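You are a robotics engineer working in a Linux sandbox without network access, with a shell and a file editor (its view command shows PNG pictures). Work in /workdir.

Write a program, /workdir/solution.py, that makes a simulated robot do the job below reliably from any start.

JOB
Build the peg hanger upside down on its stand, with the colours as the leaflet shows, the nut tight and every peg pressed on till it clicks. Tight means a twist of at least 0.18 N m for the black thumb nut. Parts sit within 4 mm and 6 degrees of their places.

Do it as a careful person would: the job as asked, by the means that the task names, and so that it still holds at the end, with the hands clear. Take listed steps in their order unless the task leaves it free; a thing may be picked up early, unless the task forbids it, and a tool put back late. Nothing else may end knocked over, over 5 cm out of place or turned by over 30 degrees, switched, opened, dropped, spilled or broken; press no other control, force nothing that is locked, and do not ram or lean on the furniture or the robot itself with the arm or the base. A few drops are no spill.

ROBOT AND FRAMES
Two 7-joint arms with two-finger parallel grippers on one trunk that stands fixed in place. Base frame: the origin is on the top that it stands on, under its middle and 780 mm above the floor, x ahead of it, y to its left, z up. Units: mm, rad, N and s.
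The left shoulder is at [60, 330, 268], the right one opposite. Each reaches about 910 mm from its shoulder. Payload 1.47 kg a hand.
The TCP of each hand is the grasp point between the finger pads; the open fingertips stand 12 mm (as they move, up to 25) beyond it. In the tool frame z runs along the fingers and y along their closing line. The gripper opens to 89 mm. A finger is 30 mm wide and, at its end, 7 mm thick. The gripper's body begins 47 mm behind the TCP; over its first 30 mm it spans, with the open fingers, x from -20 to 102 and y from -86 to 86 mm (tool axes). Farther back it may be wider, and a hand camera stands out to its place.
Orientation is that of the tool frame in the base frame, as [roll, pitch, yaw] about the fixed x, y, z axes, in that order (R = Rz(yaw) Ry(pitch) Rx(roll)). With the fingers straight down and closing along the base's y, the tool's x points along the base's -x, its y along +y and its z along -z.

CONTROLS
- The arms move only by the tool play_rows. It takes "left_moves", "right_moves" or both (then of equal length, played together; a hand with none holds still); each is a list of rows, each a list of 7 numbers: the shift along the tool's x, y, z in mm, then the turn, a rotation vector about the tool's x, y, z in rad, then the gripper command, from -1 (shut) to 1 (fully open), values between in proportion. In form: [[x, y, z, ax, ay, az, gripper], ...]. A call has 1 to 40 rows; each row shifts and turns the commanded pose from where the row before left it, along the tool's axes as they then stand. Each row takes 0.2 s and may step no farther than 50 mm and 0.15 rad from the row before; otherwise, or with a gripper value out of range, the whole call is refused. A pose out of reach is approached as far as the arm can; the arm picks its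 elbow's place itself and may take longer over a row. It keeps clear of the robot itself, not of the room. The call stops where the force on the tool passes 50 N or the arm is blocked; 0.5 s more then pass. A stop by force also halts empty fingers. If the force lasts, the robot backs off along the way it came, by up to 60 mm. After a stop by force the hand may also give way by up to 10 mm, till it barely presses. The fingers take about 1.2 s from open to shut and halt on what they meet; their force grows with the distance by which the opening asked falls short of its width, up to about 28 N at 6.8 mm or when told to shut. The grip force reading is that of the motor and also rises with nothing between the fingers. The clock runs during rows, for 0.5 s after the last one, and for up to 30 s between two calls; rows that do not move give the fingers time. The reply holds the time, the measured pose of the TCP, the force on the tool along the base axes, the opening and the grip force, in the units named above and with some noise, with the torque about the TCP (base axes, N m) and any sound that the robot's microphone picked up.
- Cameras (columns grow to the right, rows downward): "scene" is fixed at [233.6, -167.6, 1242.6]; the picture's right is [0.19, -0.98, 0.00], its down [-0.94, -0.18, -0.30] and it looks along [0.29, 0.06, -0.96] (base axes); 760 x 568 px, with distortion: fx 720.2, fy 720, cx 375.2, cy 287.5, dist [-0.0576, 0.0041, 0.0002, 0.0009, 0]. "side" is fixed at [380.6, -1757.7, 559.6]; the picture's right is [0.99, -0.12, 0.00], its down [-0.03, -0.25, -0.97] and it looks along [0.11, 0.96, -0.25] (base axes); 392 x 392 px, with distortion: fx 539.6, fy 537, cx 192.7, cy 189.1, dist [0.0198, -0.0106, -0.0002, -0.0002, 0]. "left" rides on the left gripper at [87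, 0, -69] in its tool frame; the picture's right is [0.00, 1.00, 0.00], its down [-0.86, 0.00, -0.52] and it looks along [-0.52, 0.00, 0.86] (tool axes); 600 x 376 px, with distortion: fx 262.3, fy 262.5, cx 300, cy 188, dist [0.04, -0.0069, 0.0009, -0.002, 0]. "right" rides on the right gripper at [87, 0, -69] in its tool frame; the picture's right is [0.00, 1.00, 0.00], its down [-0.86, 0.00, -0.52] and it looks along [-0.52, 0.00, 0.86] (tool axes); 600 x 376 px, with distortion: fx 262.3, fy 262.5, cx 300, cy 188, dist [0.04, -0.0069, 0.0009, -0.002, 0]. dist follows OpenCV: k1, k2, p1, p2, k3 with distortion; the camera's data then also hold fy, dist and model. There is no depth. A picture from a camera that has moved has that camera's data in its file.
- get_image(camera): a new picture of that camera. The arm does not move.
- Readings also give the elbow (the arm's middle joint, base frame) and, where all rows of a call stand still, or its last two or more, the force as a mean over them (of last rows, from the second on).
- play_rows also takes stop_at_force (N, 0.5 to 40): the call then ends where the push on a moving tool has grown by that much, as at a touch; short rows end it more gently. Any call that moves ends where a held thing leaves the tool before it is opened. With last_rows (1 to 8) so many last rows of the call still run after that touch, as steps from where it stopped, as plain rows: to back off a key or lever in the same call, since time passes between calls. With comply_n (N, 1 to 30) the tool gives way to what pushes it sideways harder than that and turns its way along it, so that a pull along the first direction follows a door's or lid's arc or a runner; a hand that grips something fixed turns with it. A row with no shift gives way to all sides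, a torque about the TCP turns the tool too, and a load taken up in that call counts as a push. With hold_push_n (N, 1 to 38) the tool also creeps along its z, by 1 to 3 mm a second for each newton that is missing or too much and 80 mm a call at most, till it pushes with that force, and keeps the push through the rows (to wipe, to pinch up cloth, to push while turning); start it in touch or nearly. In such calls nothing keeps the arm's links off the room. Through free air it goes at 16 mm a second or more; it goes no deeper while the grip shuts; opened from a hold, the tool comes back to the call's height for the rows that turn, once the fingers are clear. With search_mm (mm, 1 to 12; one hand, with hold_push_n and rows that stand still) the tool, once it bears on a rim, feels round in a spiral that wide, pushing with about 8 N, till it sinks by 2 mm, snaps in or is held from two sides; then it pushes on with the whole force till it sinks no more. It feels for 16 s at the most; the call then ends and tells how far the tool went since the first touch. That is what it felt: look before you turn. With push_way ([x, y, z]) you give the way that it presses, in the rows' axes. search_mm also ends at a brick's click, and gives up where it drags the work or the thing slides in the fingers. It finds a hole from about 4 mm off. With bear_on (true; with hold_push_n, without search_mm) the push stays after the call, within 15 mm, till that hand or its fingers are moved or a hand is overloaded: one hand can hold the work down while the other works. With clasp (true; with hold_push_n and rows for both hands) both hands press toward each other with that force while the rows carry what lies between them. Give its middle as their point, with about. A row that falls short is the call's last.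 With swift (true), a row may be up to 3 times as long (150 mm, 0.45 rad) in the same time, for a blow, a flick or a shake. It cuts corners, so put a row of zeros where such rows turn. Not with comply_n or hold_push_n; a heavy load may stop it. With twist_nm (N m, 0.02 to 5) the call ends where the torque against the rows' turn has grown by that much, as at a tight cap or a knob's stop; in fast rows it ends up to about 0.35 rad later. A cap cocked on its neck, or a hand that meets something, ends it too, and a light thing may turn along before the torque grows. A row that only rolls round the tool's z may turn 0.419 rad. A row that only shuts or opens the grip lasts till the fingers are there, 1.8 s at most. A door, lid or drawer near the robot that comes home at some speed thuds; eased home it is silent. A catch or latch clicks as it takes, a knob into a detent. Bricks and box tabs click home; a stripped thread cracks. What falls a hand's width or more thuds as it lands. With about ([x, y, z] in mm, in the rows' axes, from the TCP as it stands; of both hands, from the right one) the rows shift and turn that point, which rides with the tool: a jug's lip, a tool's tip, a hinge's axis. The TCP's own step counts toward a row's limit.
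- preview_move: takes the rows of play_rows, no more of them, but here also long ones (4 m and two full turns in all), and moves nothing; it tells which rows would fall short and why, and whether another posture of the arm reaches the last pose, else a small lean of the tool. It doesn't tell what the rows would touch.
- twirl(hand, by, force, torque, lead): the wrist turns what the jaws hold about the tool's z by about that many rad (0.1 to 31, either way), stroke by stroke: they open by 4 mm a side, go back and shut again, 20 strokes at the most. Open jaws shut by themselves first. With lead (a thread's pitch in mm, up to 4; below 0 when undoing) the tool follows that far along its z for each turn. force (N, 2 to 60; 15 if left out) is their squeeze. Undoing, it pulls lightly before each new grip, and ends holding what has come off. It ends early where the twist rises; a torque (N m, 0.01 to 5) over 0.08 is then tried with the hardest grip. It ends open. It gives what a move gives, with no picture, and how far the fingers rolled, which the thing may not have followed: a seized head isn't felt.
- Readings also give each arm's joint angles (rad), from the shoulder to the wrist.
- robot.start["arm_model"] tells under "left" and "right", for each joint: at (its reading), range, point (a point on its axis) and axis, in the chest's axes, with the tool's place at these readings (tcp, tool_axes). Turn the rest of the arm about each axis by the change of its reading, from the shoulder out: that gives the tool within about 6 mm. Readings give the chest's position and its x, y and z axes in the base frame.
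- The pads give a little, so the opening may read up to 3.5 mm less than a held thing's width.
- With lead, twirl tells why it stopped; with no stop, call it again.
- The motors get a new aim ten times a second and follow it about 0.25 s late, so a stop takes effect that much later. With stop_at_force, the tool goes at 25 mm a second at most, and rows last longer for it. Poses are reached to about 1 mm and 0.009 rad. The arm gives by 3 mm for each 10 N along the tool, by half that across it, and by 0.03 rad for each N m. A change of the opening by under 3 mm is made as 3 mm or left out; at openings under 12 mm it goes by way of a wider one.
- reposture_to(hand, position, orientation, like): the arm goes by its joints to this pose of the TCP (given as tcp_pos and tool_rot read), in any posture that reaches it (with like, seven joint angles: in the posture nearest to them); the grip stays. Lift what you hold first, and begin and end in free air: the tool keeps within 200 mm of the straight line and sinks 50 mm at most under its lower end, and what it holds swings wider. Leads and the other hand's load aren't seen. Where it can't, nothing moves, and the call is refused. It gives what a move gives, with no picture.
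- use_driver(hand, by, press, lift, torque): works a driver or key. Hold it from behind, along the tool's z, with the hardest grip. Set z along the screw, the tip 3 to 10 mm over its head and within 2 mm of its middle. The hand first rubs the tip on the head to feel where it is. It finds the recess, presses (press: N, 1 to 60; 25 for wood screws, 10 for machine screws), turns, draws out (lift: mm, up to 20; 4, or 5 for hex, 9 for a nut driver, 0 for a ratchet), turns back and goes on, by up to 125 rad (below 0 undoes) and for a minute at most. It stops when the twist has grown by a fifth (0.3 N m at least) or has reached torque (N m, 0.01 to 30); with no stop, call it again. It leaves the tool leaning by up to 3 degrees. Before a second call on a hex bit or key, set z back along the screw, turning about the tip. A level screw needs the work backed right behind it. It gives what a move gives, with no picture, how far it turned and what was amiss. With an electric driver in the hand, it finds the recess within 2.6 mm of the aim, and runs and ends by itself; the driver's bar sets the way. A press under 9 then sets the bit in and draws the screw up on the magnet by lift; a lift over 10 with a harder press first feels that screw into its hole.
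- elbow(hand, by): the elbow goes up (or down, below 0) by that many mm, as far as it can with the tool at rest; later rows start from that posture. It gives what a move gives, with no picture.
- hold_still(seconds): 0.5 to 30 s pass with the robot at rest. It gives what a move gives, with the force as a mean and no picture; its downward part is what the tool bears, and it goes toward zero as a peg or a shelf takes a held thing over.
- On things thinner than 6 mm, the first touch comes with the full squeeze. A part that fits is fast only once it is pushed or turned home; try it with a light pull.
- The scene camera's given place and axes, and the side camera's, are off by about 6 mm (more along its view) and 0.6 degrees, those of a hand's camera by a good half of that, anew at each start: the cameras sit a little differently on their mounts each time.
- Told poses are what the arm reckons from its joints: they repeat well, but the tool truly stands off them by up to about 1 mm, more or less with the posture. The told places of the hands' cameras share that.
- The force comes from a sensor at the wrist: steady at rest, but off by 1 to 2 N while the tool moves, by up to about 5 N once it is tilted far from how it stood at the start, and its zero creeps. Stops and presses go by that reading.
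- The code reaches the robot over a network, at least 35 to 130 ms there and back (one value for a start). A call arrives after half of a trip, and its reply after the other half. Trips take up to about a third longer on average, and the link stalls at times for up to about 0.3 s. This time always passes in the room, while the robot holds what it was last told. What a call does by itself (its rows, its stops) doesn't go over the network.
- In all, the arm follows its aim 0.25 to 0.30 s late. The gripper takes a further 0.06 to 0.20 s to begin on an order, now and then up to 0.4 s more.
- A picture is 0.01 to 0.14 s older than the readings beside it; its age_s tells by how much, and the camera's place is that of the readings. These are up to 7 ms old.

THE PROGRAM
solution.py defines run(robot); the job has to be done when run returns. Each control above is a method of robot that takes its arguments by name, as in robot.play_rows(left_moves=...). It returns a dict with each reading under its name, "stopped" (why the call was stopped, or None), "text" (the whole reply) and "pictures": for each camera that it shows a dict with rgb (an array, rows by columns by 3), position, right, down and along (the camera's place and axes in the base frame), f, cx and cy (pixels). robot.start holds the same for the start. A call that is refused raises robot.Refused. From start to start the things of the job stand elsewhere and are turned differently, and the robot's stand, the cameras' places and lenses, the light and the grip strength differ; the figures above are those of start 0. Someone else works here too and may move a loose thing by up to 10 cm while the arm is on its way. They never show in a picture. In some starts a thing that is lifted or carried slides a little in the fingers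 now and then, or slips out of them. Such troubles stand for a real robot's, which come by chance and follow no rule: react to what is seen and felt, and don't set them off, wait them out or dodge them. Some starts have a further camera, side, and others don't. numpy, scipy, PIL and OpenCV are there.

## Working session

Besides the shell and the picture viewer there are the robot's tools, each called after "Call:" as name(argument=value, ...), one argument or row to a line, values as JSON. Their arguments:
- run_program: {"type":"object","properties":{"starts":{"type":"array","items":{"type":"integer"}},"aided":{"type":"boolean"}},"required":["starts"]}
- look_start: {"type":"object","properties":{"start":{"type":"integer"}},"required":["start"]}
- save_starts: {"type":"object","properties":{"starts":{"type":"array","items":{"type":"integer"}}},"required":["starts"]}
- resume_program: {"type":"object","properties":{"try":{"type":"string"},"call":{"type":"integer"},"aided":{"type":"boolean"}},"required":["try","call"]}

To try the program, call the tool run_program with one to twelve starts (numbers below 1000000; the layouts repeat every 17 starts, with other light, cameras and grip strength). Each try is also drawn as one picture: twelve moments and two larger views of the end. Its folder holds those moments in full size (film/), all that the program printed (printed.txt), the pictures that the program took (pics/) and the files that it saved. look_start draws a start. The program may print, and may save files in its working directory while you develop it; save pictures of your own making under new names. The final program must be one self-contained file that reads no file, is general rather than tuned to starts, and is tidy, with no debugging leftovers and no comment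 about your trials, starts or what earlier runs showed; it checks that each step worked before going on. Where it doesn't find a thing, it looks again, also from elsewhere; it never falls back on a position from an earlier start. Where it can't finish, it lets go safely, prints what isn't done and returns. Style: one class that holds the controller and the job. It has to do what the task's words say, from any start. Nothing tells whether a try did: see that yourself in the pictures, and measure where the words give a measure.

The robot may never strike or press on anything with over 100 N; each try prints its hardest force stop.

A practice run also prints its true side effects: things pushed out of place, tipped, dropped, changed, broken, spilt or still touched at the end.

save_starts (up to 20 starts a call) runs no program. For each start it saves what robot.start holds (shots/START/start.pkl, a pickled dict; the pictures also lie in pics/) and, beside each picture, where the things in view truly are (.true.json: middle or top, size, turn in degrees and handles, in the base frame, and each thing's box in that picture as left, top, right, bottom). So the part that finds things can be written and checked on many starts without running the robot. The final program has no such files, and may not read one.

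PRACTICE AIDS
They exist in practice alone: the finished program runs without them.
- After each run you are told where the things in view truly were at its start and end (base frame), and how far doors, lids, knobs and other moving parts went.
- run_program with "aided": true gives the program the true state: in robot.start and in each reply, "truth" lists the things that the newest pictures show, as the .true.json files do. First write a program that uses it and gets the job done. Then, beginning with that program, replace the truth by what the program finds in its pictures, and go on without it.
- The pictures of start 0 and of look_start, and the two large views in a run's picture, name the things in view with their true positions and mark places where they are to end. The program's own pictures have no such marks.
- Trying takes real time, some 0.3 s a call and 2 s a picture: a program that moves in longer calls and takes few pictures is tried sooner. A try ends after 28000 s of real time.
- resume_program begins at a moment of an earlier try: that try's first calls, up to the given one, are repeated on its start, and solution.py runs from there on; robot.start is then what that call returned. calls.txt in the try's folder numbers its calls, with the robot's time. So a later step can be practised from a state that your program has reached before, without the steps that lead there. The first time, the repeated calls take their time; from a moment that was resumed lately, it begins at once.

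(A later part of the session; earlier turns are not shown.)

```bash
cd /workdir/dev; cat c_move.py
```

```text
    # Moving

    def call(self, control, **arguments):
        self.reading = getattr(self.robot, control)(**arguments)
        self.heard += ''.join(line for line in self.reading['text'].splitlines() if line.startswith('heard'))

    def moves(self, rows):
        return {f'{self.hand.name}_moves': rows}

    def play(self, poses, step=45.0, **options):
        """Move through the poses; False if the hand was stopped or fell short, or the arm touched something."""
        rows = rows_through([self.aim, *poses, poses[-1]], self.opening, step)
        for first in range(0, len(rows), 40):
            self.call('play_rows', **self.moves(rows[first:first + 40]), **options)
            hindered = self.reading['stopped'] or 'leant on' in self.reading['text']
            if hindered or 'out of reach' in self.reading['text']:
                break
        miss = apart(self.tool, poses[-1]) + 100 * norm(turn_of(inverse(self.tool) @ poses[-1]))
        arrived = miss < 6 and not hindered
        self.aim = poses[-1] if arrived else self.tool
        return arrived

    def creep(self, goal, step=5.0, force=6.0):
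        """Go slowly from where the hand truly is to the goal; False if it touches something on the way."""
        self.aim = self.tool
        return self.play([goal], step, stop_at_force=force)

    def set_opening(self, opening):
        self.opening = min(opening, FULL_OPENING)
        self.call('play_rows', **self.moves(rows_through([self.aim, self.aim], self.opening)))

    def wrist_of(self, tool):
        """The wrist's place, counted from the shoulder."""
        along = tool[:3, 2]
        behind = tool[:3, 3] - WRIST_BEHIND * along - self.hand.shoulder
        return behind - WRIST_ASIDE * unit(behind - (behind @ along) * along)

    def forearm_at(self, tool):
        """The forearm's frame with the elbow up: it lies in the wrist, with its z along the housing."""
        wrist = self.wrist_of(tool)
        span = norm(wrist)
        corner = np.arccos(np.clip((span ** 2 + LOWER_ARM ** 2 - UPPER_ARM ** 2) / (2 * span * LOWER_ARM), -1, 1))
        slope = corner + FOREARM_KINK - np.arcsin(wrist[2] / span)
        return frame(self.hand.shoulder + wrist, heading(wrist) * Z) @ frame(turn=(slope - QUARTER) * Y)

    def limbs_at(self, tool, fingers):
        return np.concatenate([carry(tool, HAND + fingers), carry(self.forearm_at(tool), FOREARM)])

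    def bearing(self, tool):
        return heading(tool[:3, 3] - self.hand.shoulder)

    def wrist_turn(self, tool):
        """Roughly the angle of the last joint, counted as on the right arm."""
        return wrap(self.bearing(tool) - yaw_and_lean(tool)[0])

    def raised(self, tool, height):
        """The tool at that height at least, pointing away from the shoulder as far as the arm's reach needs."""
        place, axis = frame((*tool[:2, 3], max(height, tool[2, 3]))), -spin(self.bearing(tool))[:3, 1]
        for lean in np.radians(range(0, 46, 2)):
            pose = place @ frame(turn=lean * axis) @ frame(-tool[:3, 3]) @ tool
            if norm(self.wrist_of(pose)) < ARM_SPAN - 12:
                break
        return pose

    def room_at(self, tool, obstacles):
        """The distance of the hand, with what it holds, from the obstacles."""
        load = list(carry(self.held.grip, PARTS[self.held.name].blocks)) if self.held else []
        opening = self.width if self.held else max(self.width, self.opening)
        return gap(self.limbs_at(tool, finger_blocks(opening) + load), obstacles)

    def arc_to(self, goal):
        """Poses from here round the shoulder to the goal that turn the wrist the way its range allows."""
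        def polar(tool):
            yaw, lean = yaw_and_lean(tool)
            radius = norm((tool[:3, 3] - self.hand.shoulder)[:2])
            return np.array([self.bearing(tool), radius, tool[2, 3], self.wrist_turn(tool), *lean])

        first, last = polar(self.aim), polar(goal)
        joint = -self.hand.side * self.read('joint angles')[6]
        first[3] = joint + wrap(first[3] - joint)
        change = last - first
        count = int(max(apart(self.aim, goal) / 38, norm([change[0] - change[3], *change[4:]]) / 0.13)) + 2
        return [frame(self.hand.shoulder * (1, 1, 0), bearing * Z) @ frame((radius, 0, height))
                @ pointing_down(-turn, lean) for bearing, radius, height, turn, *lean in np.linspace(first, last, count)]

    def step_out(self, back=0):
        """Draw back so far along the fingers or upward; where the way up would be blocked, go sideways instead."""
        obstacles = self.obstacles()
        room = self.room_at(self.aim, obstacles)

        def tightness(step):
            way = steps_through([self.aim, step.tool, self.raised(step.tool, 220)], 12)
            return 5 * max(0, *(min(room + apart(pose, self.aim) / 20, 5) - self.room_at(pose, obstacles)
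                                for pose in way))

        steps = [SimpleNamespace(cost=0, tool=backed(self.aim, back)),
                 SimpleNamespace(cost=1, tool=backed(self.aim, 0, back))]
        steps += [SimpleNamespace(cost=10 + length / 10, tool=shifted(self.aim, carry(spin(way), (length, 0, rise))))
                  for way in np.arange(12) * QUARTER / 3 for length in (20, 45, 80) for rise in (0, 30)]
        step, _ = cheapest(steps, tightness)
        if apart(step.tool, self.aim) > 1:
            self.play([step.tool], 15)

    def cross(self, goal):
        """Go up and across, at the lowest clear height, to over the goal."""
        self.step_out()
        obstacles, arc = self.obstacles(), self.arc_to(goal)

        def tightness(route):
            route.poses = [self.raised(pose, route.height) for pose in arc]
            return sum(max(22 - self.room_at(pose, obstacles), 0) for pose in route.poses)

        route, _ = cheapest([SimpleNamespace(cost=height / 100, height=height) for height in CROSSING_HEIGHTS],
                            tightness)
        arrived = self.play(route.poses[:1] + route.poses)
        self.raise_elbow()
        return arrived

    def raise_elbow(self):
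        """Turns of the tool make the elbow drift aside, toward the wall and the work."""
        aside = carry(inverse(self.forearm_at(self.tool)), self.read('elbow'))[1]
        if abs(aside) > 80:
            self.call('elbow', hand=self.hand.name, by=200)

    @property
    def flipped(self):
        """Whether a steep lean has turned the wrist over, which leaves it little range."""
        return abs(self.read('joint angles')[4]) > 1.9

    def ease_arm(self):
        """Hold the tool upright at an easy distance from the shoulder, with the wrist the right way up."""
        way = (self.aim[:3, 3] - self.hand.shoulder) * (1, 1, 0)
        place = self.aim[:3, 3] + unit(way) * np.clip(norm(way), 380, 600) - way
        if not self.flipped:
            self.cross(shifted(pointing_down(yaw_and_lean(self.aim)[0]), place))
            return
        self.step_out()
        self.play([self.raised(self.aim, 380)])
        like = [-self.hand.side * heading(way), 0, 0, 1.8, 0, 1.4, 0]
        self.call('reposture_to', hand=self.hand.name, position=[*place[:2], 380],
                  orientation=[np.pi, 0, heading(way)], like=like)
        self.aim = self.tool

    def travel(self, goal):
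        """Go up, across and down to the goal; False if that fails or the load is lost."""
        loaded = bool(self.held)
        for attempt in range(3):
            if attempt or self.flipped:
                self.ease_arm()
            if self.cross(goal) and (np.allclose(self.aim, goal, atol=0.01) or self.creep(goal, 30, 10)):
                return True
            if loaded and not self.still_holding():
                break
        return False

    def reach_cost(self, *poses):
        """Ask the robot whether it gets through the poses, coming from above; infinite if not."""
        arc = [self.raised(pose, 185) for pose in self.arc_to(poses[0])]
        rows = rows_through([self.aim, *arc[:-1:4], arc[-1], *poses], self.opening, 1000, 1.0)
        return np.inf if 'fall short' in self.robot.preview_move(**self.moves(rows))['text'] else 0

    def still_holding(self):
        if self.held and abs(self.width - self.held.width) > min(4, self.held.width / 2):
            print(f'The {self.held.name} part slipped out of the fingers.')
            self.held = None
        return bool(self.held)

    def park(self):
        """Take the working hand to where it waits, high up and clear of the work."""
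        place = frame(self.hand.shoulder + REST[self.hand.name])
        self.opening = FULL_OPENING
        if not self.travel(place @ pointing_down(self.bearing(place))):
            raise RuntimeError(f'the {self.hand.name} hand does not get out of the way')

    def use(self, hand):
        if hand is not self.hand:
            self.park()
            self.hand = hand
            self.aim, self.opening = self.tool, self.width
        if self.flipped:
            self.ease_arm()

    def hands_for(self, pose):
        """Both hands, the nearer one first; the working hand keeps its turn where that matters little."""
        return sorted((self.left, self.right),
                      key=lambda hand: norm(pose[:3, 3] - hand.shoulder) - 80 * (hand is self.hand))

    def facing(self, pose):
        """The frame on the board under a pose, with its x pointing away from the shoulder."""
        return frame((*pose[:2, 3], self.board[2, 3]), self.bearing(pose) * Z)

    def viewpoint(self, ground, x, y, height, yaw, pitch):
        """The tool with the camera at that place over the ground, or higher where there is no room."""
        tool = pointing_down(yaw * DEGREE, pitch * DEGREE * Y)
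        tool = ground @ shifted(tool, (x, y, height) - carry(tool, self.hand.camera[:3, 3]))
        while gap(self.limbs_at(tool, finger_blocks(FULL_OPENING)), self.obstacles()) < 15:
            tool = shifted(tool, 15 * Z)
        return tool

    def view_from(self, tool):
        self.opening = FULL_OPENING
        self.travel(tool)
        return self.take_view()

    def views_over(self, ground, places):
        return [self.view_from(self.viewpoint(ground, *place)) for place in places]

    def view_down_on(self, spot):
        """A view from straight over a spot; None if the hand does not get there."""
        options = [SimpleNamespace(cost=index, tool=self.viewpoint(self.facing(spot), 0, 0, SEARCH_HEIGHT, *attitude))
                   for index, attitude in enumerate(SEARCH_ATTITUDES)]
        best, _ = cheapest(options, lambda option: self.strain(option.tool, [], self.obstacles()),
                           lambda option: self.reach_cost(option.tool))
        return best and self.view_from(best.tool)

    # Planning

    def obstacles(self, but=None):
        if self.stand is None:
            return []
        return self.fixed_blocks(but) + self.blocks_of(without(self.loose, but)) + self.pins

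    def strain(self, tool, fingers, obstacles):
        """How awkward a pose is for the room, the reach and the wrist; infinite where it cannot be taken."""
        span, turn = norm(self.wrist_of(tool)), abs(self.wrist_turn(tool))
        folded = min(span, norm(self.wrist_of(backed(tool, HOVER))))
        if span > ARM_SPAN - 5 or folded < 135 or turn > 2.9 or tool[2, 2] > -STEEP:
            return np.inf
        limbs = self.limbs_at(tool, fingers)
        if gap(limbs, carry(self.board, GROUND)) < 0.7:
            return np.inf
        way_in = [carry(backed(tool, HOVER, rise), HAND + fingers) for rise in (0, 50)]
        room = gap(np.concatenate([limbs, *way_in]), obstacles)
        return np.inf if room < 0.5 else 60 * ramp(room, 3, 0.5) + 30 * (
            ramp(room, 14, 2) + ramp(span, ARM_SPAN - 45, ARM_SPAN) + ramp(folded, 230, 135) + ramp(turn, 2.2, 2.9)
            + ramp(-tool[2, 2], 0.7, STEEP) + 2 * ramp(-tool[:3, 2] @ self.forearm_at(tool)[:3, 2], 0.9, 0.99))

    def grasps(self, part):
        """The ways to grip a part, with the lowest corner of the pads just over its underside."""
        model, axes = model_of(part.name, part.pose), part.pose[:3, :3]
        upright = np.argmax(abs(axes[2]))
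        down = -axes[:, upright] * np.sign(axes[2, upright])
        for (point, line, width, room, cost), side, pitch in itertools.product(model.handles, (1, -1), PITCHES):
            middle, across = carry(part.pose, point), side * axes @ line
            along = unit(across[2] * across - Z)
            attitude = np.eye(4)
            attitude[:3, :3] = np.transpose([np.cross(across, along), across, along]) @ frame(turn=pitch * Y)[:3, :3]
            slant, _, steepness = down @ attitude[:3, :3]
            if abs(across[2]) > 0.45 or steepness < 0.5:
                continue
            depth = min(((carry(part.pose, model.blocks[0]) - middle) @ down).max() - 2, room)
            cost += 30 * abs(slant) + 20 * abs(across[2]) + 8 * (pitch < 0)
            cannot_stand_it_up = attitude[:3, 2] @ axes[:, 2] > -STEEP
            cost += 120 * cannot_stand_it_up
            if part.name == 'arm':
                cost += 15 * (attitude[:3, 0] @ axes[:, 0] > 0)
            for play, lift, offset, extra in FINGER_SETTINGS:
                aside = np.clip(39 * slant * (depth < 20) + offset, -13, 13)
                beyond = min((depth - lift - 15 * abs(slant) + aside * slant) / steepness, 11)
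                if beyond > -3:
                    tool = shifted(attitude, middle - carry(attitude, (aside, 0, fingertip(width) - beyond)))
                    yield SimpleNamespace(cost=cost + extra, grip=inverse(tool) @ part.pose, width=width,
                                          opening=width + play)

    def grasp_strain(self, part, grasp, obstacles):
        tool = part.pose @ inverse(grasp.grip)
        repeats = sum(apart(tool, failed) + 80 * norm(turn_of(inverse(tool) @ failed)) < 25
                      for failed in self.failed_grasps)
        return 25 * repeats + self.strain(tool, finger_blocks(grasp.opening, fingertip(grasp.width)), obstacles)

    def grasp_cost(self, part, more_obstacles=()):
        """The cost of the best grasp by the hand whose turn it would be."""
        obstacles = self.obstacles(but=part) + list(more_obstacles)
        working, self.hand = self.hand, self.hands_for(part.pose)[0]
        _, cost = cheapest(list(self.grasps(part)), lambda grasp: self.grasp_strain(part, grasp, obstacles))
        self.hand = working
        return cost

    def place_of(self, seat):
        return (seat.on.pose if seat.on else self.hub) @ seat.offset

    def tool_on(self, seat, grasp):
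        return shifted(self.place_of(seat), 1.5 * Z) @ inverse(grasp.grip)

    def best_seat(self, grasp, seats, obstacles, *extras):
        """The seat that suits this grip best, and its cost."""
        fingers = finger_blocks(grasp.width + 12, fingertip(grasp.width))
        return cheapest(seats, lambda seat: self.strain(self.tool_on(seat, grasp), fingers, obstacles), *extras)

    def seat_reach_cost(self, seat):
        tool = self.tool_on(seat, self.held)
        return self.reach_cost(backed(tool, LOOKOUT, PARTS[self.held.name].entry + 10), tool)

    def plan(self, part, seats=()):
        """The best grasp that the arm can reach and that, if seats are given, fits one of them."""
        obstacles = self.obstacles(but=part)

        def reach_cost(grasp):
            tool = part.pose @ inverse(grasp.grip)
            return self.reach_cost(backed(tool, HOVER), tool)

        return cheapest(list(self.grasps(part)), lambda grasp: self.grasp_strain(part, grasp, obstacles),
                        lambda grasp: self.best_seat(grasp, seats, obstacles)[1] if seats else 0, reach_cost)[0]

    def plan_slide(self, part):
        """The best way to draw a part along the board with shut fingertips; None if there is none."""
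        obstacles, blocks, options = self.obstacles(), np.array(self.blocks_of([part])), []
        top = np.append(blocks.mean((0, 1))[:2], np.max(carry(part.pose, PARTS[part.name].rough[0][0])[:, 2]))
        for way, length in itertools.product(np.arange(16) * QUARTER / 4, (50, 90, 130)):
            shift = length * spin(way)[:3, 0]
            moved = SimpleNamespace(name=part.name, pose=shifted(part.pose, shift))
            room = gap(np.concatenate([blocks + share * shift for share in np.linspace(12 / length, 1, 12)]), obstacles)
            if room > 1 and self.on_board(frame(top + 1.4 * shift)) and top[2] < self.stand[2, 3]:
                cost = self.grasp_cost(moved) + length / 5 + 40 * ramp(room, 10, 1)
                for yaw, pitch in itertools.product(np.arange(12) * QUARTER / 3, np.radians([0, 25, -25, 40, 55])):
                    tool = pointing_down(yaw, pitch * Y)
                    edge = carry(tool, (-15 * np.sign(pitch), 0, fingertip(0)))
                    options.append(SimpleNamespace(cost=cost, shift=shift, tool=shifted(tool, top - edge)))

        def strain(slide):
            return max(self.strain(shifted(slide.tool, share * slide.shift), finger_blocks(0), obstacles)
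                       for share in (0, 0.3, 0.6, 1))

        return cheapest(options, strain, lambda slide: self.reach_cost(
            backed(slide.tool, HOVER, 10), slide.tool, shifted(slide.tool, slide.shift)))[0]

    def spare_seats(self, part):
        """Places on the board, the best of them with room round them and clear of the hanger.

        A part that lay is stood up, or else laid down again; an arm is heeled over, with room for the lower finger.
        """
        corners, obstacles, seats = PARTS[part.name].blocks, self.obstacles(), []
        attitudes, lift = [np.eye(4)], 0
        if lies(part.pose) and part.name == 'arm':
            attitudes, lift = [frame(turn=HEEL * np.sign(part.pose[2, 1]) * X)], 4.5
        elif lies(part.pose):
            attitudes.append(part.pose)
        turns = np.radians(range(0, 360, 30 if part.name == 'arm' else 45))
        for x, y, turn, attitude in itertools.product(range(-320, 321, 32), range(-150, 61, 30), turns, attitudes):
            place = self.rested(part.name, self.board @ spin(turn) @ attitude, carry(self.board, (x, y, 0)))
            outline = carry(inverse(self.board) @ place, corners[0])[:, :2]
            if abs(outline[:, 0]).max() < BOARD_X[1] - 15 and outline[:, 1].min() > BOARD_Y[0] + 15:
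                room = gap(carry(place, corners), obstacles)
                cost = 100 - 2 * room + 150 * ramp(room, 13, 4) + apart(place, self.tool) / 20 + 300 * lies(place)
                cost += 600 * ramp(norm(outline, axis=1).min(), 175, 110)
                if room > 4:
                    on = SimpleNamespace(pose=shifted(place, lift * Z))
                    seats.append(SimpleNamespace(cost=cost, on=on, offset=np.eye(4)))
        return seats
```

```bash
cd /workdir/dev; cat d_job.py; cat z_debug.py
```

```text
    # Handling parts

    def hunt(self, name, near):
        """Look for parts of that name from one spot after another, beginning near the given pose."""
        first = np.clip(carry(inverse(self.board), near[:3, 3]), min(SEARCH_SPOTS), max(SEARCH_SPOTS))
        spots, views = [self.board @ frame(spot) for spot in (first, *SEARCH_SPOTS)], []
        for hand in self.hands_for(near):
            self.use(hand)
            for spot in sorted(spots, key=lambda spot: apart(spot, near)):
                view = self.view_down_on(spot)
                if view:
                    spots, views = without(spots, spot), views[-3:] + [view]
                    self.find(name, views)
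                if self.missing(name) <= 0:
                    return
        views = self.views_over(self.facing(self.stand), HANGER_VIEWS)
        for rise in (STAND_HEIGHT + 4, STAND_HEIGHT + DISC_HEIGHT, STAND_HEIGHT + NUT_HEIGHT):
            self.find(name, views, self.stand, rise)

    def pegs_on(self, part):
        return [peg for peg in self.built if peg.seat.on is part]

    def built_parts(self, name):
        return [part for part in self.built if part.name == name]

    def unbuilt(self, name):
        return self.needed[name] - len(self.built_parts(name))

    def missing(self, name):
        return self.unbuilt(name) - sum(part.name == name for part in self.loose)

    def close_on(self, part, grasp):
        """Come down and shut the fingers on a part; where that fails, rise again."""
        tool = part.pose @ inverse(grasp.grip)
        if self.creep(backed(tool, HOVER - 10)) and self.creep(backed(tool, 18)) and self.creep(tool, 3):
            self.set_opening(0)
            if abs(self.width - grasp.width) < 4:
                error = inverse(self.tool) @ tool
                part.grip, part.width = frame(error[:3, 3] * (1, 0, 1), turn_of(error) * Y) @ grasp.grip, self.width
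                self.held = part
                return True
            self.set_opening(grasp.opening)
        self.failed_grasps.append(tool)
        self.play([backed(tool, HOVER)], 15)
        return False

    def hover(self, part, grasp):
        tool, self.opening = part.pose @ inverse(grasp.grip), grasp.opening
        if self.travel(backed(tool, HOVER)):
            return True
        self.failed_grasps.append(tool)
        return False

    def pick(self, part, seats=()):
        """Look at the part from close by, grip it and lift it; False if it has moved or the grip failed."""
        for hand in self.hands_for(part.pose):
            self.use(hand)
            grasp = self.plan(part, seats) or (seats and self.plan(part))
            if grasp:
                break
        else:
            self.slide_out(part)
            return False
        if not self.hover(part, grasp):
            return False
        view, obstacles = self.take_view(), self.obstacles(but=part)
        seen = self.examine(part.name, part.pose, [view], obstacles)
        if seen is None:
            self.loose = without(self.loose, part)
            self.find(part.name, [view], part.pose)
            return False
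        if min(abs(pose[2, :3]).max() for pose in (part.pose, seen.pose)) < np.cos(5 * DEGREE):
            seen = self.examine(part.name, part.pose, [view, *part.views[:3]], obstacles) or seen
        moved, part.pose, part.views = self.misfit(part.name, part.pose, seen.pose), seen.pose, seen.views
        if moved > 6 or self.grasp_strain(part, grasp, obstacles) == np.inf:
            return False
        if self.close_on(part, grasp):
            if self.grip_confirmed():
                self.loose = without(self.loose, part)
                return self.lift()
            self.release()
        view = self.take_view()
        for name in self.needed:
            self.find(name, [view], part.pose)
        return False

    def grip_confirmed(self):
        """Note how the part looks in the fingers. In doubt, an arm is gripped once more: it may have moved endwise."""
        fit = self.fit_in_hand(self.take_view(), self.held.grip, 2, (8, 5, 3, 2))
        self.held.seen_grip = fit.pose
        self.doubt = self.held.name == 'arm' and fit.support < 0.72 and not self.doubt
        return not self.doubt

    def lift(self):
        """Raise the gripped part and draw back with it; False if it is lost."""
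        if self.play([backed(self.aim, 0, 12)], 4):
            self.step_out(HOVER - 12)
        if self.still_holding() and (self.flipped or norm(self.wrist_of(self.aim)[:2]) < 180):
            self.ease_arm()
        return self.still_holding()

    def slide_out(self, part):
        """Set shut fingertips on a part that open fingers cannot get at, and draw it to where there is room."""
        self.loose = without(self.loose, part)
        for hand in self.hands_for(part.pose):
            self.use(hand)
            slide = self.plan_slide(part)
            if slide:
                self.opening = 0
                if self.travel(backed(slide.tool, HOVER, 10)) and self.creep(backed(slide.tool, 0, 10)):
                    self.creep(backed(slide.tool, 0, -4), 2, 3)
                    self.creep(shifted(self.tool, slide.shift - Z), 5, 15)
                self.play([backed(self.tool, 0, 10), backed(self.tool, HOVER, 10)], 15)
                return

    def fetch(self, name, seats=()):
        """Get a part of that name into the hand, first of all one that the growing hanger would shut in."""
        for _ in range(8):
            if self.missing(name) > 0:
                self.hunt(name, self.tool)
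            parts = [part for part in self.loose if part.name == name]
            if not parts:
                raise RuntimeError(f'no {name} part is to be seen')
            astray = [part for part in parts if name in PEG_COLOURS and apart(part.pose, self.hub) < 170
                      or part.pose[2, 3] > self.stand[2, 3] - 20]
            if self.pick(min(astray or parts, key=self.grasp_cost), seats):
                return
        raise RuntimeError(f'the {name} part could not be picked up')

    def lower(self, place, entry):
        """Bring the held part down on a place; how high over it the part comes to bear.

        Each of the short legs before the entry makes up for the error that the last one left.
        """
        goal = place @ inverse(self.held.grip)
        if all(self.creep(backed(goal, 0, entry + rise), step, force)
               for rise, step, force in ((14, 5, 5), (8, 3, 4), (4.5, 2, 4), (1.5, 1.5, 4))):
            self.creep(backed(goal, 0, -6), 1.0, 3)
        return self.tool[2, 3] - goal[2, 3]

    def feel_in(self):
        """Bear on the rim that the held part has met and feel round for the way in; how far it sank."""
        start = self.aim = self.tool
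        self.call('play_rows', **self.moves(rows_through([start] * 4, self.opening)), hold_push_n=8, search_mm=4,
                  push_way=(-start[2, :3]).tolist())
        self.aim = self.tool
        return start[2, 3] - self.tool[2, 3]

    def release(self):
        """Let the held part go and draw back to where the camera sees it."""
        part, self.held = self.held, None
        part.pose = self.tool @ part.grip
        self.set_opening(part.width + 12)
        self.aim = self.tool
        self.play([backed(self.aim, 0, 20)], 5)
        self.play([backed(self.aim, HOVER - 10)], 20)
        return part

    def put_aside(self):
        """Set the held part down where there is room to grip it anew."""
        part = self.held

        def regrip_cost(seat):
            laid = SimpleNamespace(name=part.name, pose=self.place_of(seat))
            return np.inf if lies(laid.pose) and self.grasp_cost(laid) > 110 else 0

        seat, _ = self.best_seat(part, self.spare_seats(part), self.obstacles(), regrip_cost, self.seat_reach_cost)
        if seat is None:
            raise RuntimeError(f'there is no room to set the {part.name} part down')
        if self.travel(backed(self.place_of(seat) @ inverse(part.grip), 0, HOVER)):
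            self.measure_grip(self.take_view())
            self.lower(self.place_of(seat), 0)
        if self.still_holding() and part.name == 'arm' and lies(part.pose):
            self.let_fall_flat()
        elif self.held:
            self.loose.append(self.release())

    def let_fall_flat(self):
        """Draw the fingers out from under an arm that stands heeled on its edge."""
        self.held, self.aim = None, self.tool
        self.set_opening(self.width + 6)
        self.play([backed(self.aim, 20, 2)], 3)
        self.play([backed(self.aim, 20, 40)], 15)

    def insert(self, seats):
        """Bring the held part onto the seat that suits its grip best; that seat, or None."""
        part, entry = self.held, PARTS[self.held.name].entry
        for nudge in NUDGES:
            seat, _ = self.best_seat(part, seats, self.obstacles(), self.seat_reach_cost)
            if seat is None:
                break
            lookout = backed(self.place_of(seat) @ inverse(part.grip), LOOKOUT, entry + 10)
            near = any(nudge) and apart(self.aim, lookout) < 110
            if not (self.play([lookout], 20) if near else self.travel(lookout)):
                seats = without(seats, seat)
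            elif self.still_holding():
                view = self.take_view()
                self.measure_grip(view)
                self.measure_seat(seat, view)
                self.heard = ''
                height = self.lower(self.place_of(seat) @ frame((*nudge, 0)), entry)
                for _ in range(2):
                    if self.still_holding() and SEATED < height < entry + 2 and not self.clicked:
                        height -= self.feel_in()
                if self.still_holding() and (-5 < height < SEATED or self.clicked):
                    return seat
                self.play([backed(self.aim, 0, max(entry + 10 - height, 5))], 4)
            if not self.still_holding():
                break
        return None

    def press(self):
        """Push down harder and harder till the peg clicks, giving way to the sideways load."""
        start, unloaded, pushed = self.tool, self.force, np.zeros(3)
        load = np.zeros(3)
        while not self.clicked and load[2] < PRESS_LIMIT and start[2, 3] - self.tool[2, 3] < 6:
            shift = np.append(load[:2] / 2, -3.5)
            self.push(shift)
            pushed += shift
            load = self.force - unloaded
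        self.push(-pushed)
        self.aim = self.tool
        return self.clicked

    def push(self, shift):
        rows = rows_through([self.aim] + [shifted(self.aim, shift)] * 3, self.opening, 6)
        self.call('play_rows', **self.moves(rows))

    def press_from_above(self, peg):
        """Press on the top of a peg with shut fingers, where the grip on its sides has not made it click."""
        top = carry(peg.pose, (PARTS[peg.name].height + fingertip(0)) * Z)
        tool, self.opening = shifted(pointing_down(self.bearing(peg.pose)), top), 0
        if self.travel(backed(tool, 25)):
            self.creep(backed(tool, -6), 2, 3)
            self.press()
            self.play([backed(self.aim, 25)], 10)
        return self.clicked

    def skew(self, pose):
        """How far an arm points off its aim. Tightening turns the hub to the end of its play, but not the arms."""
        off_diagonal = wrap(heading(pose[:, 0]) - heading(self.stand[:, 0]) - QUARTER / 2, QUARTER)
        return off_diagonal if self.tight else off_diagonal + HUB_PLAY

    def swing(self, pivot, angle):
        """Turn what the hand holds about an upright axis."""
        self.creep(frame(pivot) @ spin(angle) @ frame(-pivot) @ self.tool, 1, 10)

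    def aim_arm(self):
        """Swing the loose arm in the hand about its pin."""
        pose = self.tool @ self.held.grip
        self.swing(carry(pose, ARM_HOLE * X), -self.skew(pose))

    def inspect(self):
        """Look at the hanger from two sides, in doubt from four, measure it anew and note what sits on its seat."""
        views = []
        for places in (HANGER_VIEWS[:2], HANGER_VIEWS[2:]):
            views += self.views_over(self.facing(self.stand), places)
            if self.tight:
                self.measure_hanger(views)
            else:
                self.measure_hub(views)
            for part in self.built:
                part.seated = self.sits(part, views)
            if all(part.seated for part in self.built):
                return
        if self.built_parts('disc') and not any(arm.seated for arm in self.built_parts('arm')):
            raise RuntimeError('the hanger has left its place on the stand')

    def mount(self, name):
        """Fetch a part, put it on a free seat and see that it sits there."""
        for _ in range(8):
            seats = self.free_seats(name)
            self.fetch(name, seats)
            seat = self.insert(seats)
            if seat is None:
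                if self.held:
                    self.put_aside()
                continue
            if name == 'arm':
                self.aim_arm()
            clicked = name in PEG_COLOURS and self.press()
            part = self.release()
            part.seat, part.seated, part.fast = seat, False, clicked or name not in PEG_COLOURS
            self.built.append(part)
            self.inspect()
            strays = [other for other in (self.built if name == 'arm' else [part]) if not (other.seated or clicked)]
            if not strays:
                part.fast = part.fast or self.press_from_above(part)
                return
            for other in strays:
                self.built = without(self.built, other)
                self.loose.append(other)
        raise RuntimeError(f'the {name} part does not go onto its seat')

    # The job

    def survey(self):
        """Find the stand and the parts, and read the pegs' colours off the leaflet."""
        self.use(self.right)
        for overhead in (True, False, True):
            for guess in self.guess_stands(self.take_view(overhead))[:2]:
                self.stand = self.hub = guess
                self.wood, self.hand.mount_error = {}, np.eye(4)
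                views = self.views_over(self.board, BOARD_VIEWS) + self.views_over(self.facing(guess), STAND_VIEWS)
                colours = self.calibrate(views) and self.find_leaflet(views) and self.read_leaflet(views)
                if colours:
                    self.needed.update(zip(colours, (1, 4, 4)))
                    for name in self.needed:
                        self.find(name, views)
                    self.pins = [carry(part.pose, PEG_PIN) for part in self.loose if part.name in PEG_COLOURS]
                    return
        raise RuntimeError('the stand and the leaflet are not to be seen')

    def match_hands(self):
        """Calibrate the left hand's camera too, and make that hand find the stand where the right one does."""
        self.use(self.left)
        stand, hub = self.stand, self.hub
        for _ in range(2):
            confirmed = self.calibrate(self.views_over(self.facing(stand), STAND_VIEWS))
            seen, self.stand, self.hub = self.stand, stand, hub
            if confirmed:
                self.hand.offset = stand @ inverse(seen)
                self.aim = self.hand.offset @ self.aim
                self.use(self.right)
                return
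        raise RuntimeError('the left hand does not see the stand')

    def clear_round_stand(self):
        """Move the parts aside that the hand could not reach well once the arms are on."""
        arms = self.blocks_of(SimpleNamespace(name='arm', pose=self.hub @ offset) for offset in ARM_SEATS)

        def hemmed_in(part):
            return part.name not in PEG_COLOURS and self.grasp_cost(part, arms) > max(45, self.grasp_cost(part) + 10)

        for _ in range(12):
            for name in self.needed:
                if self.missing(name) > 0:
                    self.hunt(name, self.board @ frame(BOARD_X[0] * X))
            part = min(filter(hemmed_in, self.loose), key=self.grasp_cost, default=None)
            if part is None:
                break
            if self.pick(part):
                self.put_aside()

    def bears_twist(self):
        """Grip the nut and turn it on slowly; True if it stands the proof torque."""
        self.set_opening(0)
        self.call('play_rows', **self.moves([[0, 0, 0, 0, 0, 0.004, -1]] * 40), twist_nm=PROOF_TORQUE)
        self.aim = self.tool
        return 'torque grew' in (self.reading['stopped'] or '')

    def tighten(self):
        """Run the nut down the thread, gripping it anew about its measured axis each time."""
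        nut, = self.built_parts('nut')
        for _ in range(9):
            tool = shifted(pointing_down(self.bearing(nut.pose)), nut.pose[:3, 3] + (fingertip(28) + 4) * Z)
            self.opening = 42
            if not (self.travel(backed(tool, HOVER)) and
                    self.measure_built(nut, [self.take_view()], (1.5, 1.5, 1, 0, 0, 0))):
                continue
            tool[:3, 3] = nut.pose[:3, 3] + (fingertip(28) + 4) * Z
            if self.creep(backed(tool, 25)) and self.creep(backed(tool, 10), 3) and self.creep(tool, 2):
                self.call('twirl', hand=self.hand.name, by=13, lead=THREAD_PITCH, torque=NUT_TORQUE)
                self.aim, self.opening = self.tool, self.width
                travel = nut.pose[2, 3] - self.hub[2, 3] - NUT_HEIGHT
                sunk = min(self.reading['fingers rolled'] * THREAD_PITCH / (2 * np.pi), travel)
                nut.pose = shifted(nut.pose, -sunk * Z)
                self.tight = 'torque asked for' in self.reading['text'] and travel - sunk < 2.5 and self.bears_twist()
                self.set_opening(42)
            self.play([backed(self.aim, HOVER)], 15)
            if self.tight:
                self.hub = shifted(self.stand @ spin(QUARTER / 2 - HUB_PLAY), (self.hub - self.stand)[:3, 3])
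                nut.seat.offset = frame(NUT_HEIGHT * Z, -QUARTER / 2 * Z)
                nut.pose = self.place_of(nut.seat)
                self.inspect()
                return
        raise RuntimeError('the nut does not come tight')

    def straighten(self):
        """Swing the arms, the worst first, till they all point where they should; False if that fails.

        A clamped arm takes the hanger along. It is led by its outer peg to the end of the hub's play,
        where it lines up with the hub, and from there back to the middle.
        """
        for _ in range(10):
            arm = max(self.built_parts('arm'), key=lambda arm: abs(self.skew(arm.pose)))
            skew, handle = self.skew(arm.pose), [arm, *self.pegs_on(arm)][-1]
            if abs(skew) < SKEW_LIMIT:
                return True
            grasp = self.plan(handle)
            if grasp and self.hover(handle, grasp) and self.close_on(handle, grasp):
                if self.tight:
                    for angle in (-skew - np.sign(skew) * HUB_PLAY, np.sign(skew) * HUB_PLAY):
                        self.swing(self.hub[:3, 3], angle)
                else:
                    self.aim_arm()
                self.release()
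            self.inspect()
        return False

    def free_seats(self, name):
        """The seats for the next part of that name; a peg is best turned as the leaflet draws it."""
        def seats(on, offset, turns, cost=0):
            return [SimpleNamespace(on=on, offset=offset @ spin(turn * DEGREE), cost=cost) for turn in turns]

        if name == 'arm':
            free = [offset for offset in ARM_SEATS if all(apart(offset, arm.seat.offset) > 1 for arm in self.built)]
            return seats(None, free[0], (0,))
        if name not in PEG_COLOURS:
            return seats(None, frame({'disc': DISC_HEIGHT, 'nut': THREAD_START}[name] * Z), range(0, 360, 15))
        ring = [colour for colour in self.needed if colour in PEG_COLOURS].index(name)
        stud = frame((ARM_STUDS[ring - 1], 0, PARTS['arm'].height) if ring else (STEM_HEIGHT - NUT_HEIGHT) * Z)
        return [seat for on in self.built_parts('arm' if ring else 'nut')
                if all(peg.name != name for peg in self.pegs_on(on))
                for seat in seats(on, stud, (0, 180)) + seats(on, stud, (45, 90, 135, 225, 270, 315), 50)]

    def build(self):
        """The leaflet's steps: the arms, the disc, the nut, then the pegs from the middle outward."""
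        if self.leaflet is None:
            self.survey()
            self.match_hands()
        for name in self.needed:
            while self.unbuilt(name):
                if name == 'arm':
                    self.clear_round_stand()
                self.mount(name)
            if name == 'nut' and not self.tight:
                self.straighten()
                self.tighten()
        self.straight = self.straighten()

    def withdraw(self):
        """Set down what the hand still holds and take the hand well clear."""
        if self.still_holding():
            try:
                self.put_aside()
            except RuntimeError:
                self.lower(self.rested(self.held.name, self.tool @ self.held.grip, self.tool[:3, 3]), 0)
                self.release()
        self.park()

    def not_done(self):
        items = [f'{self.unbuilt(name)} x {name} not mounted' for name in self.needed if self.unbuilt(name)]
        items += [f'{part.name} part not seen on its seat' for part in self.built if not part.seated]
        items += [f'{part.name} peg not clicked on' for part in self.built if not part.fast]
        return items + ['nut not tight'] * (not self.tight) + ['arms not lined up'] * (not self.straight)

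    def run(self):
        for step in (self.build, self.withdraw):
            try:
                step()
            except Exception as trouble:
                print(f'Stopped: {trouble}.')
        print(f'Not done: {", ".join(self.not_done())}.' if self.not_done() else 'The peg hanger is built.')


def run(robot):
    PegHangerBuilder(robot).run()


# ---- development only ----
import sys, pickle, time, traceback, os
np.set_printoptions(precision=2, suppress=True, linewidth=200)
class _Robot:
    def __init__(s, robot):
        s.r=robot; s.start=robot.start; s.Refused=robot.Refused; s.n=0; s.pics=0; s.log=[]; s.truth=robot.start.get('truth',[])
    def __getattr__(s, name):
        def f(**k):
            r=getattr(s.r,name)(**k); s.n+=name!='preview_move'; s.pics+=name=='get_image'
            if r.get('truth'): s.truth=r['truth']
            d={a:b for a,b in r.items() if a!='pictures'}
            if name=='get_image': d['pictures']={c:{**p,'rgb':cv2.imencode('.png',np.asarray(p['rgb'],np.uint8))[1]} for c,p in r['pictures'].items()}
            s.log.append((name,k,d))
            if name=='preview_move':
                if 'short' in r['text']: _out('  preview:',r['text'][28:150])
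            elif name!='get_image':
                h=_state['b'].hand.name
                ex=' | '.join(l for l in r['text'].split('\n') if not l.startswith(('time','left_','right_','chest','right joints','left joints')))
                ex=ex.replace("the force on the tool changed by as much as was asked; the commanded pose now lies on the row's line, as far along as the tool got",'touch')
                _out('  #%d %s t%.0f'%(s.n,name[:5],r['time']),h[0],r[h+'_tcp_pos'],'F',r[h+'_ft_force'],'w',r[h+'_grip_width'],'j',' '.join('%.1f'%x for x in r[h+'_joint angles']),ex)
            return r
        return f
_depth=[0]; _file=open('trace.txt','w'); _state={}
def _out(*a): print(' '*_depth[0]+' '.join(str(x) for x in a),file=_file,flush=True)
def _f(x):
    if isinstance(x,np.ndarray) and x.shape==(4,4):
        if x[2,2]<-0.3:
            y,l=yaw_and_lean(x); return 'T(%.1f %.1f %.1f y%.1f p%.0f r%.0f)'%(*x[:3,3],y/DEGREE,l[1]/DEGREE,l[0]/DEGREE)
        return 'P(%.1f %.1f %.1f y%.1f t%.1f)'%(*x[:3,3],heading(x[:,0])/DEGREE,np.arccos(min(x[2,2],1))/DEGREE)
    if isinstance(x,SimpleNamespace):
        if hasattr(x,'name'): return x.name+_f(x.pose)+('s%.2f'%x.score if hasattr(x,'score') else '')
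        if hasattr(x,'shift'): return 'slide(c%.0f %s %s)'%(x.cost,_f(x.tool),x.shift)
        if hasattr(x,'opening'): return 'grasp(c%.0f o%.0f %s)'%(x.cost,x.opening,_f(inverse(x.grip)))
        if hasattr(x,'offset'): return 'seat'+_f(_state['b'].place_of(x))
        if hasattr(x,'support'): return 'fit(%s %.2f n%d)'%(_f(x.pose),x.support,x.count)
        return '.'
    if isinstance(x,(list,tuple)): return '[%d]'%len(x) if len(x)>3 else '['+' '.join(_f(y) for y in x)+']'
    if isinstance(x,float): return '%.2f'%x
    return str(x) if not isinstance(x,np.ndarray) else '~'
def _true(name,pose):
    c=carry(pose,[0,0,10 if name=='arm' else PARTS[name].height/2]); tt=[t for t in _state['b'].robot.truth if name+' ' in t['name']+' ']
    if not tt: return ''
    t=min(tt,key=lambda t:norm(t['centre']-c)); return 'TRUE %s y%s t%s d%s'%(t['centre'],t['yaw'],t['tilt'],(t['centre']-c).round(1))
def _wrap(name,extra=None,enter=False):
    g=getattr(PegHangerBuilder,name,None)
    if g is None: return
    def f(s,*a,**k):
        t0=time.process_time()
        if enter: _out('>',name,*[_f(x) for x in a],'call',s.robot.n); _depth[0]+=1
        if name in('mount','tighten','straighten'): _snap(s)
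        if name!='measure_built' or sys._getframe(1).f_code.co_name!='sits': _state['last']=_state['fits']=[]
        try: r=g(s,*a,**k)
        finally: _depth[0]-=enter
        if name=='measure_built' and sys._getframe(1).f_code.co_name=='sits': return r
        if name=='match_hands': _out('  offset',s.left.offset[:3,3],turn_of(s.left.offset)/DEGREE,'at stand',(inverse(s.left.offset)@s.stand-s.stand)[:3,3],'mount',s.left.mount_error[:3,3],turn_of(s.left.mount_error)/DEGREE)
        if name=='inspect': _out('  skews',np.round([s.skew(a.pose)/DEGREE for a in s.built_parts('arm')],1),'stray -','hub',np.round((inverse(s.stand)@s.hub)[:2,3],1),'TRUE',sorted((round(t['yaw']/90+3)%4,int(wrap(t['yaw'],90))) for t in s.robot.truth if 'hanger arm' in t['name'] and 95<t['centre'][2]<101),[t['yaw']-45 for t in s.robot.truth if 'hub' in t['name']])
        if name=='examine' and sys._getframe(1).f_code.co_name!='pick': return r
        _out('<' if enter else '=',name,*([] if enter else [_f(x) for x in a[:1]]),'->',_f(r),extra(s,a,r) if extra else '','pic',s.robot.pics,'%.1fs'%(time.process_time()-t0))
        return r
    setattr(PegHangerBuilder,name,f)
_snaps={}
def _snap(s):
    ps=s.loose+s.built; vs=[p.views for p in ps]
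    for p in ps: p.views=[]
    _snaps[s.robot.n]=pickle.dumps({k:v for k,v in s.__dict__.items() if k!='robot'})
    for p,v in zip(ps,vs): p.views=v
_align=PegHangerBuilder.align
def _al(s,*a,**k):
    r=_align(s,*a,**k); _state.setdefault('fits',[]).append(r); return r
PegHangerBuilder.align=_al
_fits=lambda s,a,r:' '.join(_f(x) for x in _state['fits'][-3:])
for _n in ('mount','fetch','pick','insert','put_aside','hunt','tighten','survey','clear_round_stand','press','straighten','inspect','press_from_above','match_hands','park','ease_arm','slide_out'): _wrap(_n,enter=True)
for _n in ('plan','plan_slide','lower','feel_in','travel','calibrate','find_leaflet','read_leaflet','release'): _wrap(_n)
_wrap('grip_confirmed',_fits)
_wrap('find',lambda s,a,r:' '.join(_f(p)+' '+_true(p.name,p.pose) for p in s.loose if p.name==a[0]))
_wrap('measure_grip',lambda s,a,r:' '.join('%.2f n%d'%(f.support,f.count) for f in _state['fits'])+' slid '+str((_state['fits'][-1].pose-_state['fits'][0].pose)[:3,3].round(1))+' now '+_f(s.tool@s.held.grip)+_true(s.held.name,s.tool@s.held.grip) if s.held else '')
_wrap('measure_hanger',_fits);_wrap('examine',lambda s,a,r:_true(r.name,r.pose) if r else '');_wrap('bears_twist',lambda s,a,r:s.read('wrist_torque'));_wrap('measure_hub',_fits);_wrap('measure_built',lambda s,a,r:_fits(s,a,r)+_true(a[0].name,a[0].pose));_wrap('sits',lambda s,a,r:_f(_state['last'][0])+_true(a[0].name,a[0].pose));_wrap('swing',lambda s,a,r:'%.2f'%(a[1]/DEGREE))
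def _loud(name):
    g=getattr(PegHangerBuilder,name)
    def f(s):
        try: return g(s)
        except RuntimeError: raise
        except Exception: print(traceback.format_exc()[-700:]); raise
    setattr(PegHangerBuilder,name,f)
_loud('build');_loud('withdraw')
def run(robot):
    r=_Robot(robot); b=_state['b']=PegHangerBuilder(r)
    try: b.run()
    except Exception: print(traceback.format_exc()[-700:])
    finally:
        print('calls',r.n,'pics',r.pics,'time',b.reading['time'],'cpu %.0f'%time.process_time())
        pickle.dump((r.start,r.log,_snaps),open('log.pkl','wb'))
```

```bash
cd /workdir; ls; ls tries 2>/dev/null | tail -20; cd dev; cat det.py mk.py rl.py ed.py sm.py
```

```text
__pycache__
dev
pics
runs
shots
solution.py
start0
import sys,glob,re
from fixglob import folder;d=folder(sys.argv[1]);a,b=int(sys.argv[2]),int(sys.argv[3]);c=0;last=''
for l in open(d+'/trace.txt'):
    l=l.strip();m=re.match(r'#(\d+)',l)
    if m: c=int(m[1]);prev=last;last=l
    if a<=c<=b and re.match(sys.argv[4] if len(sys.argv)>4 else r'= (measure_|lower|examine|plan|sits)',l):
        l=re.sub(r' pic \d+ \S+s$','',l).replace('measure_','').replace(' t0.0','')
        if l.startswith('= lower'): l+=' '+re.search(r'\[.*\] F \[.*?\]',last)[0]+' F0'+re.search(r'F (\[.*?\])',prev)[1]
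        l=re.sub(r'^= (built|examine) \S+( \S+ \S+ y\S+\S*)? ',r'= \1 ',l)
        print(c,l[2:210])
"""mk.py RUN CALL [probe.py]: a dev build that resumes from the snapshot of RUN at CALL"""
import sys,glob,pickle,base64,subprocess
subprocess.run(['/workdir/dev/build.sh'])
s,L,snaps=pickle.load(open(__import__('fixglob').folder(sys.argv[1])+'/log.pkl','rb'))
print('snapshots',sorted(snaps));c=int(sys.argv[2]);c=max(k for k in snaps if k<=c)
src=open('/workdir/solution.py').read()
body=open(sys.argv[3]).read() if len(sys.argv)>3 else 'def probe(b): b.run()\n'
src=src.replace('    try: b.run()\n','    try: _restore(b); probe(b)\n').replace('b=_state[\'b\']=PegHangerBuilder(r)','b=_state[\'b\']=PegHangerBuilder.__new__(PegHangerBuilder); b.robot=r; r.n=%d'%int(sys.argv[2]))
src+='''
def _restore(b):
    import base64
    b.__dict__.update(pickle.loads(base64.b64decode(%r)))
    b.reading={**b.reading,**{k:v for k,v in b.robot.start.items() if k!='pictures'}}; b.aim=b.tool
'''%base64.b64encode(pickle.dumps({k:({a:x for a,x in v.items() if a not in('pictures','truth')} if k=='reading' else v) for k,v in pickle.loads(snaps[c]).items()})).decode()+body
open('/workdir/solution.py','w').write(src)

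n=int(sys.argv[2]);print('resume at call',[i for i,l in enumerate(L,1) if l[0]!='preview_move'][n-1])
import pickle,glob,sys,numpy as np,cv2
np.set_printoptions(precision=2,suppress=True,linewidth=170)
def load(run):
    from fixglob import folder;d=folder(run);s,L,snaps=pickle.load(open(d+'/log.pkl','rb'));return s,[l for l in L if l[0]!='preview_move'],snaps
exec("".join(open("/workdir/dev/"+f).read() for f in ("a_head.py","b_see.py","c_move.py","d_job.py")))
from draw import crop,sheet
class Replay:
    def __init__(s,start): s.start=start
    def get_image(s,camera): return {'pictures':{camera:s.pic}}
    def preview_move(s,**k): return {'text':''}
class Run:
    def __init__(s,run):
        s.start,s.L,s.snaps=load(run);s.b=PegHangerBuilder(Replay(s.start))
        s.pics=[i for i,l in enumerate(s.L,1) if l[0]=='get_image']
    def state(s,call):
        s.b.__dict__.update(pickle.loads(s.snaps[max([k for k in s.snaps if k<=call] or [min(s.snaps)])]));return s.b
    def view(s,call):
        n,k,d=s.L[call-1];p=dict(d['pictures'][k['camera']]);p['rgb']=cv2.imdecode(p['rgb'],1);s.b.robot.pic=p
        s.b.reading=next((l[2] for l in s.L[:call][::-1] if l[0]!='get_image'),s.start);s.b.hand=s.b.left if k['camera']=='left' else s.b.right;return s.b.take_view(k['camera']=='scene')
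    def truth(s,call,name): return [t for t in s.L[call-1][2].get('truth',[]) if name in t['name']]
def sub(f,a,b):
    s=open(f).read(); assert s.count(a)==1,(f,a,s.count(a)); open(f,'w').write(s.replace(a,b))
def between(f,a,b,new):
    s=open(f).read(); i=s.index(a); j=s.index(b,i) if b else len(s); open(f,'w').write(s[:i]+new+s[j:])
"""sm.py RUN...: a compact account of each try"""
import sys,glob,re,os
for run in sys.argv[1:]:
  for d in glob.glob('/workdir/runs/%s'%run) or sorted(glob.glob('/workdir/runs/%s*'%run)):
    o=[];print('==',d.split('/')[-1],open(d+'/printed.txt').read().strip().replace('\n',' / ')[-400:]);st=False;sk=''
    for l in open(d+'/trace.txt'):
        l=l.strip()
        m=re.match(r'> (mount|tighten|put_aside|hunt|straighten|press_from_above|slide_out)\S* ?(\w*).*call (\d+)',l)
        if m:
            if m[1] in('mount','tighten','straighten'): o.append('| %s@%s:'%(m[2] if m[1]=='mount' else m[1][:8],m[3]))
            else: o.append(m[1].upper()+'@'+m[3])
            if m[1]=='straighten': st=True;o.append(sk)
        elif l.startswith('< straighten'): st=False;o.append(l.split()[3][0]+tr)
        elif l.startswith('skews'):
            sk=re.sub(r'\s+',' ',re.search(r'\[.*?\] stray \S+ hub \[.*?\]',l)[0]).replace('stray ','').replace(' hub ','');tr=' true'+' '.join(re.findall(r', (-?\d+)\)',l))+' h'+l.split()[-1]
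            if st: o.append(sk)
        elif l.startswith('= plan '):
            m=re.search(r'grasp\(c(\d+) o(\d+) .* p(\S+) r',l)
            m=m or re.search(r'grasp\(c(\d+) o(\d+) .* (t\d+)',l)
            if not m or int(m[1])>25: o.append('g(c%s,p%s)'%(m[1],m[3]) if m else 'NG')
        elif l.startswith('DROP'): o.append('DROP:'+l.split()[2])
        elif l.startswith('> park'): o.append('~')
        elif l.startswith('> ease'): o.append('EASE')
        elif l.startswith('offset'): o.append(re.search(r'at stand \[.*?\]',l)[0])
        elif l.startswith('< pick -> False'): o.append('PICKFAIL')
        elif l.startswith('= lower'): o.append('L%.0f'%float(l.split('-> ')[1].split()[0]))
        elif l.startswith('= feel_in'): o.append('f%.0f'%float(l.split('-> ')[1].split()[0]))
        elif l.startswith('= sits') and '-> False' in l:
            w='NOTSIT:'+re.match(r'= sits ([a-z]+)',l)[1]; o.append(w)
        elif l.startswith('= travel') and 'False' in l: o.append('TRAVELFAIL')
        elif re.match('= measure_(hub|built)',l) and '-> False' in l: o.append('no'+l.split()[1][8:])
        elif l.startswith('= measure_grip'):
            m=re.search(r'None (\S+) n(\d+) (\S+) n(\d+) slid (\[.*?\]).* d(\[.*?\])',l)
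            if m:
                dd=[float(x) for x in m[6][1:-1].split()]; took=float(m[3])>float(m[1])+.15 and int(m[4])>int(m[2])+12
                if took or max(map(abs,dd))>2.5: o.append('%s(%s/%s d%s)'%('SLID' if took else 'off',m[1],m[3],dd))
        elif 'heard' in l:
            m=re.search(r'F \[\S+ \S+ (\S+)\]',l); o.append(l.split('heard: ')[1].split(' | ')[0]+'%.0f'%float(m[1]))
        elif l.startswith('< press -> False'): o.append('NOCLICK')
        elif l.startswith('= bears_twist'): o.append('twist'+l.split()[3])
        if 'leant' in l or ('out of reach' in l and ' elbow ' not in l): o.append('BAD[%s %s]'%(l.split()[0],l[-60:]))
        if l.startswith('#') and 'stopped' in l and 'touch' not in l and 'torque' not in l and 'sank' not in l and 'snap' not in l: o.append('STOP[%s %s]'%(l.split()[0],l.split('stopped')[-1].split('):')[-1][:45]))
    print(' '.join(o))
```

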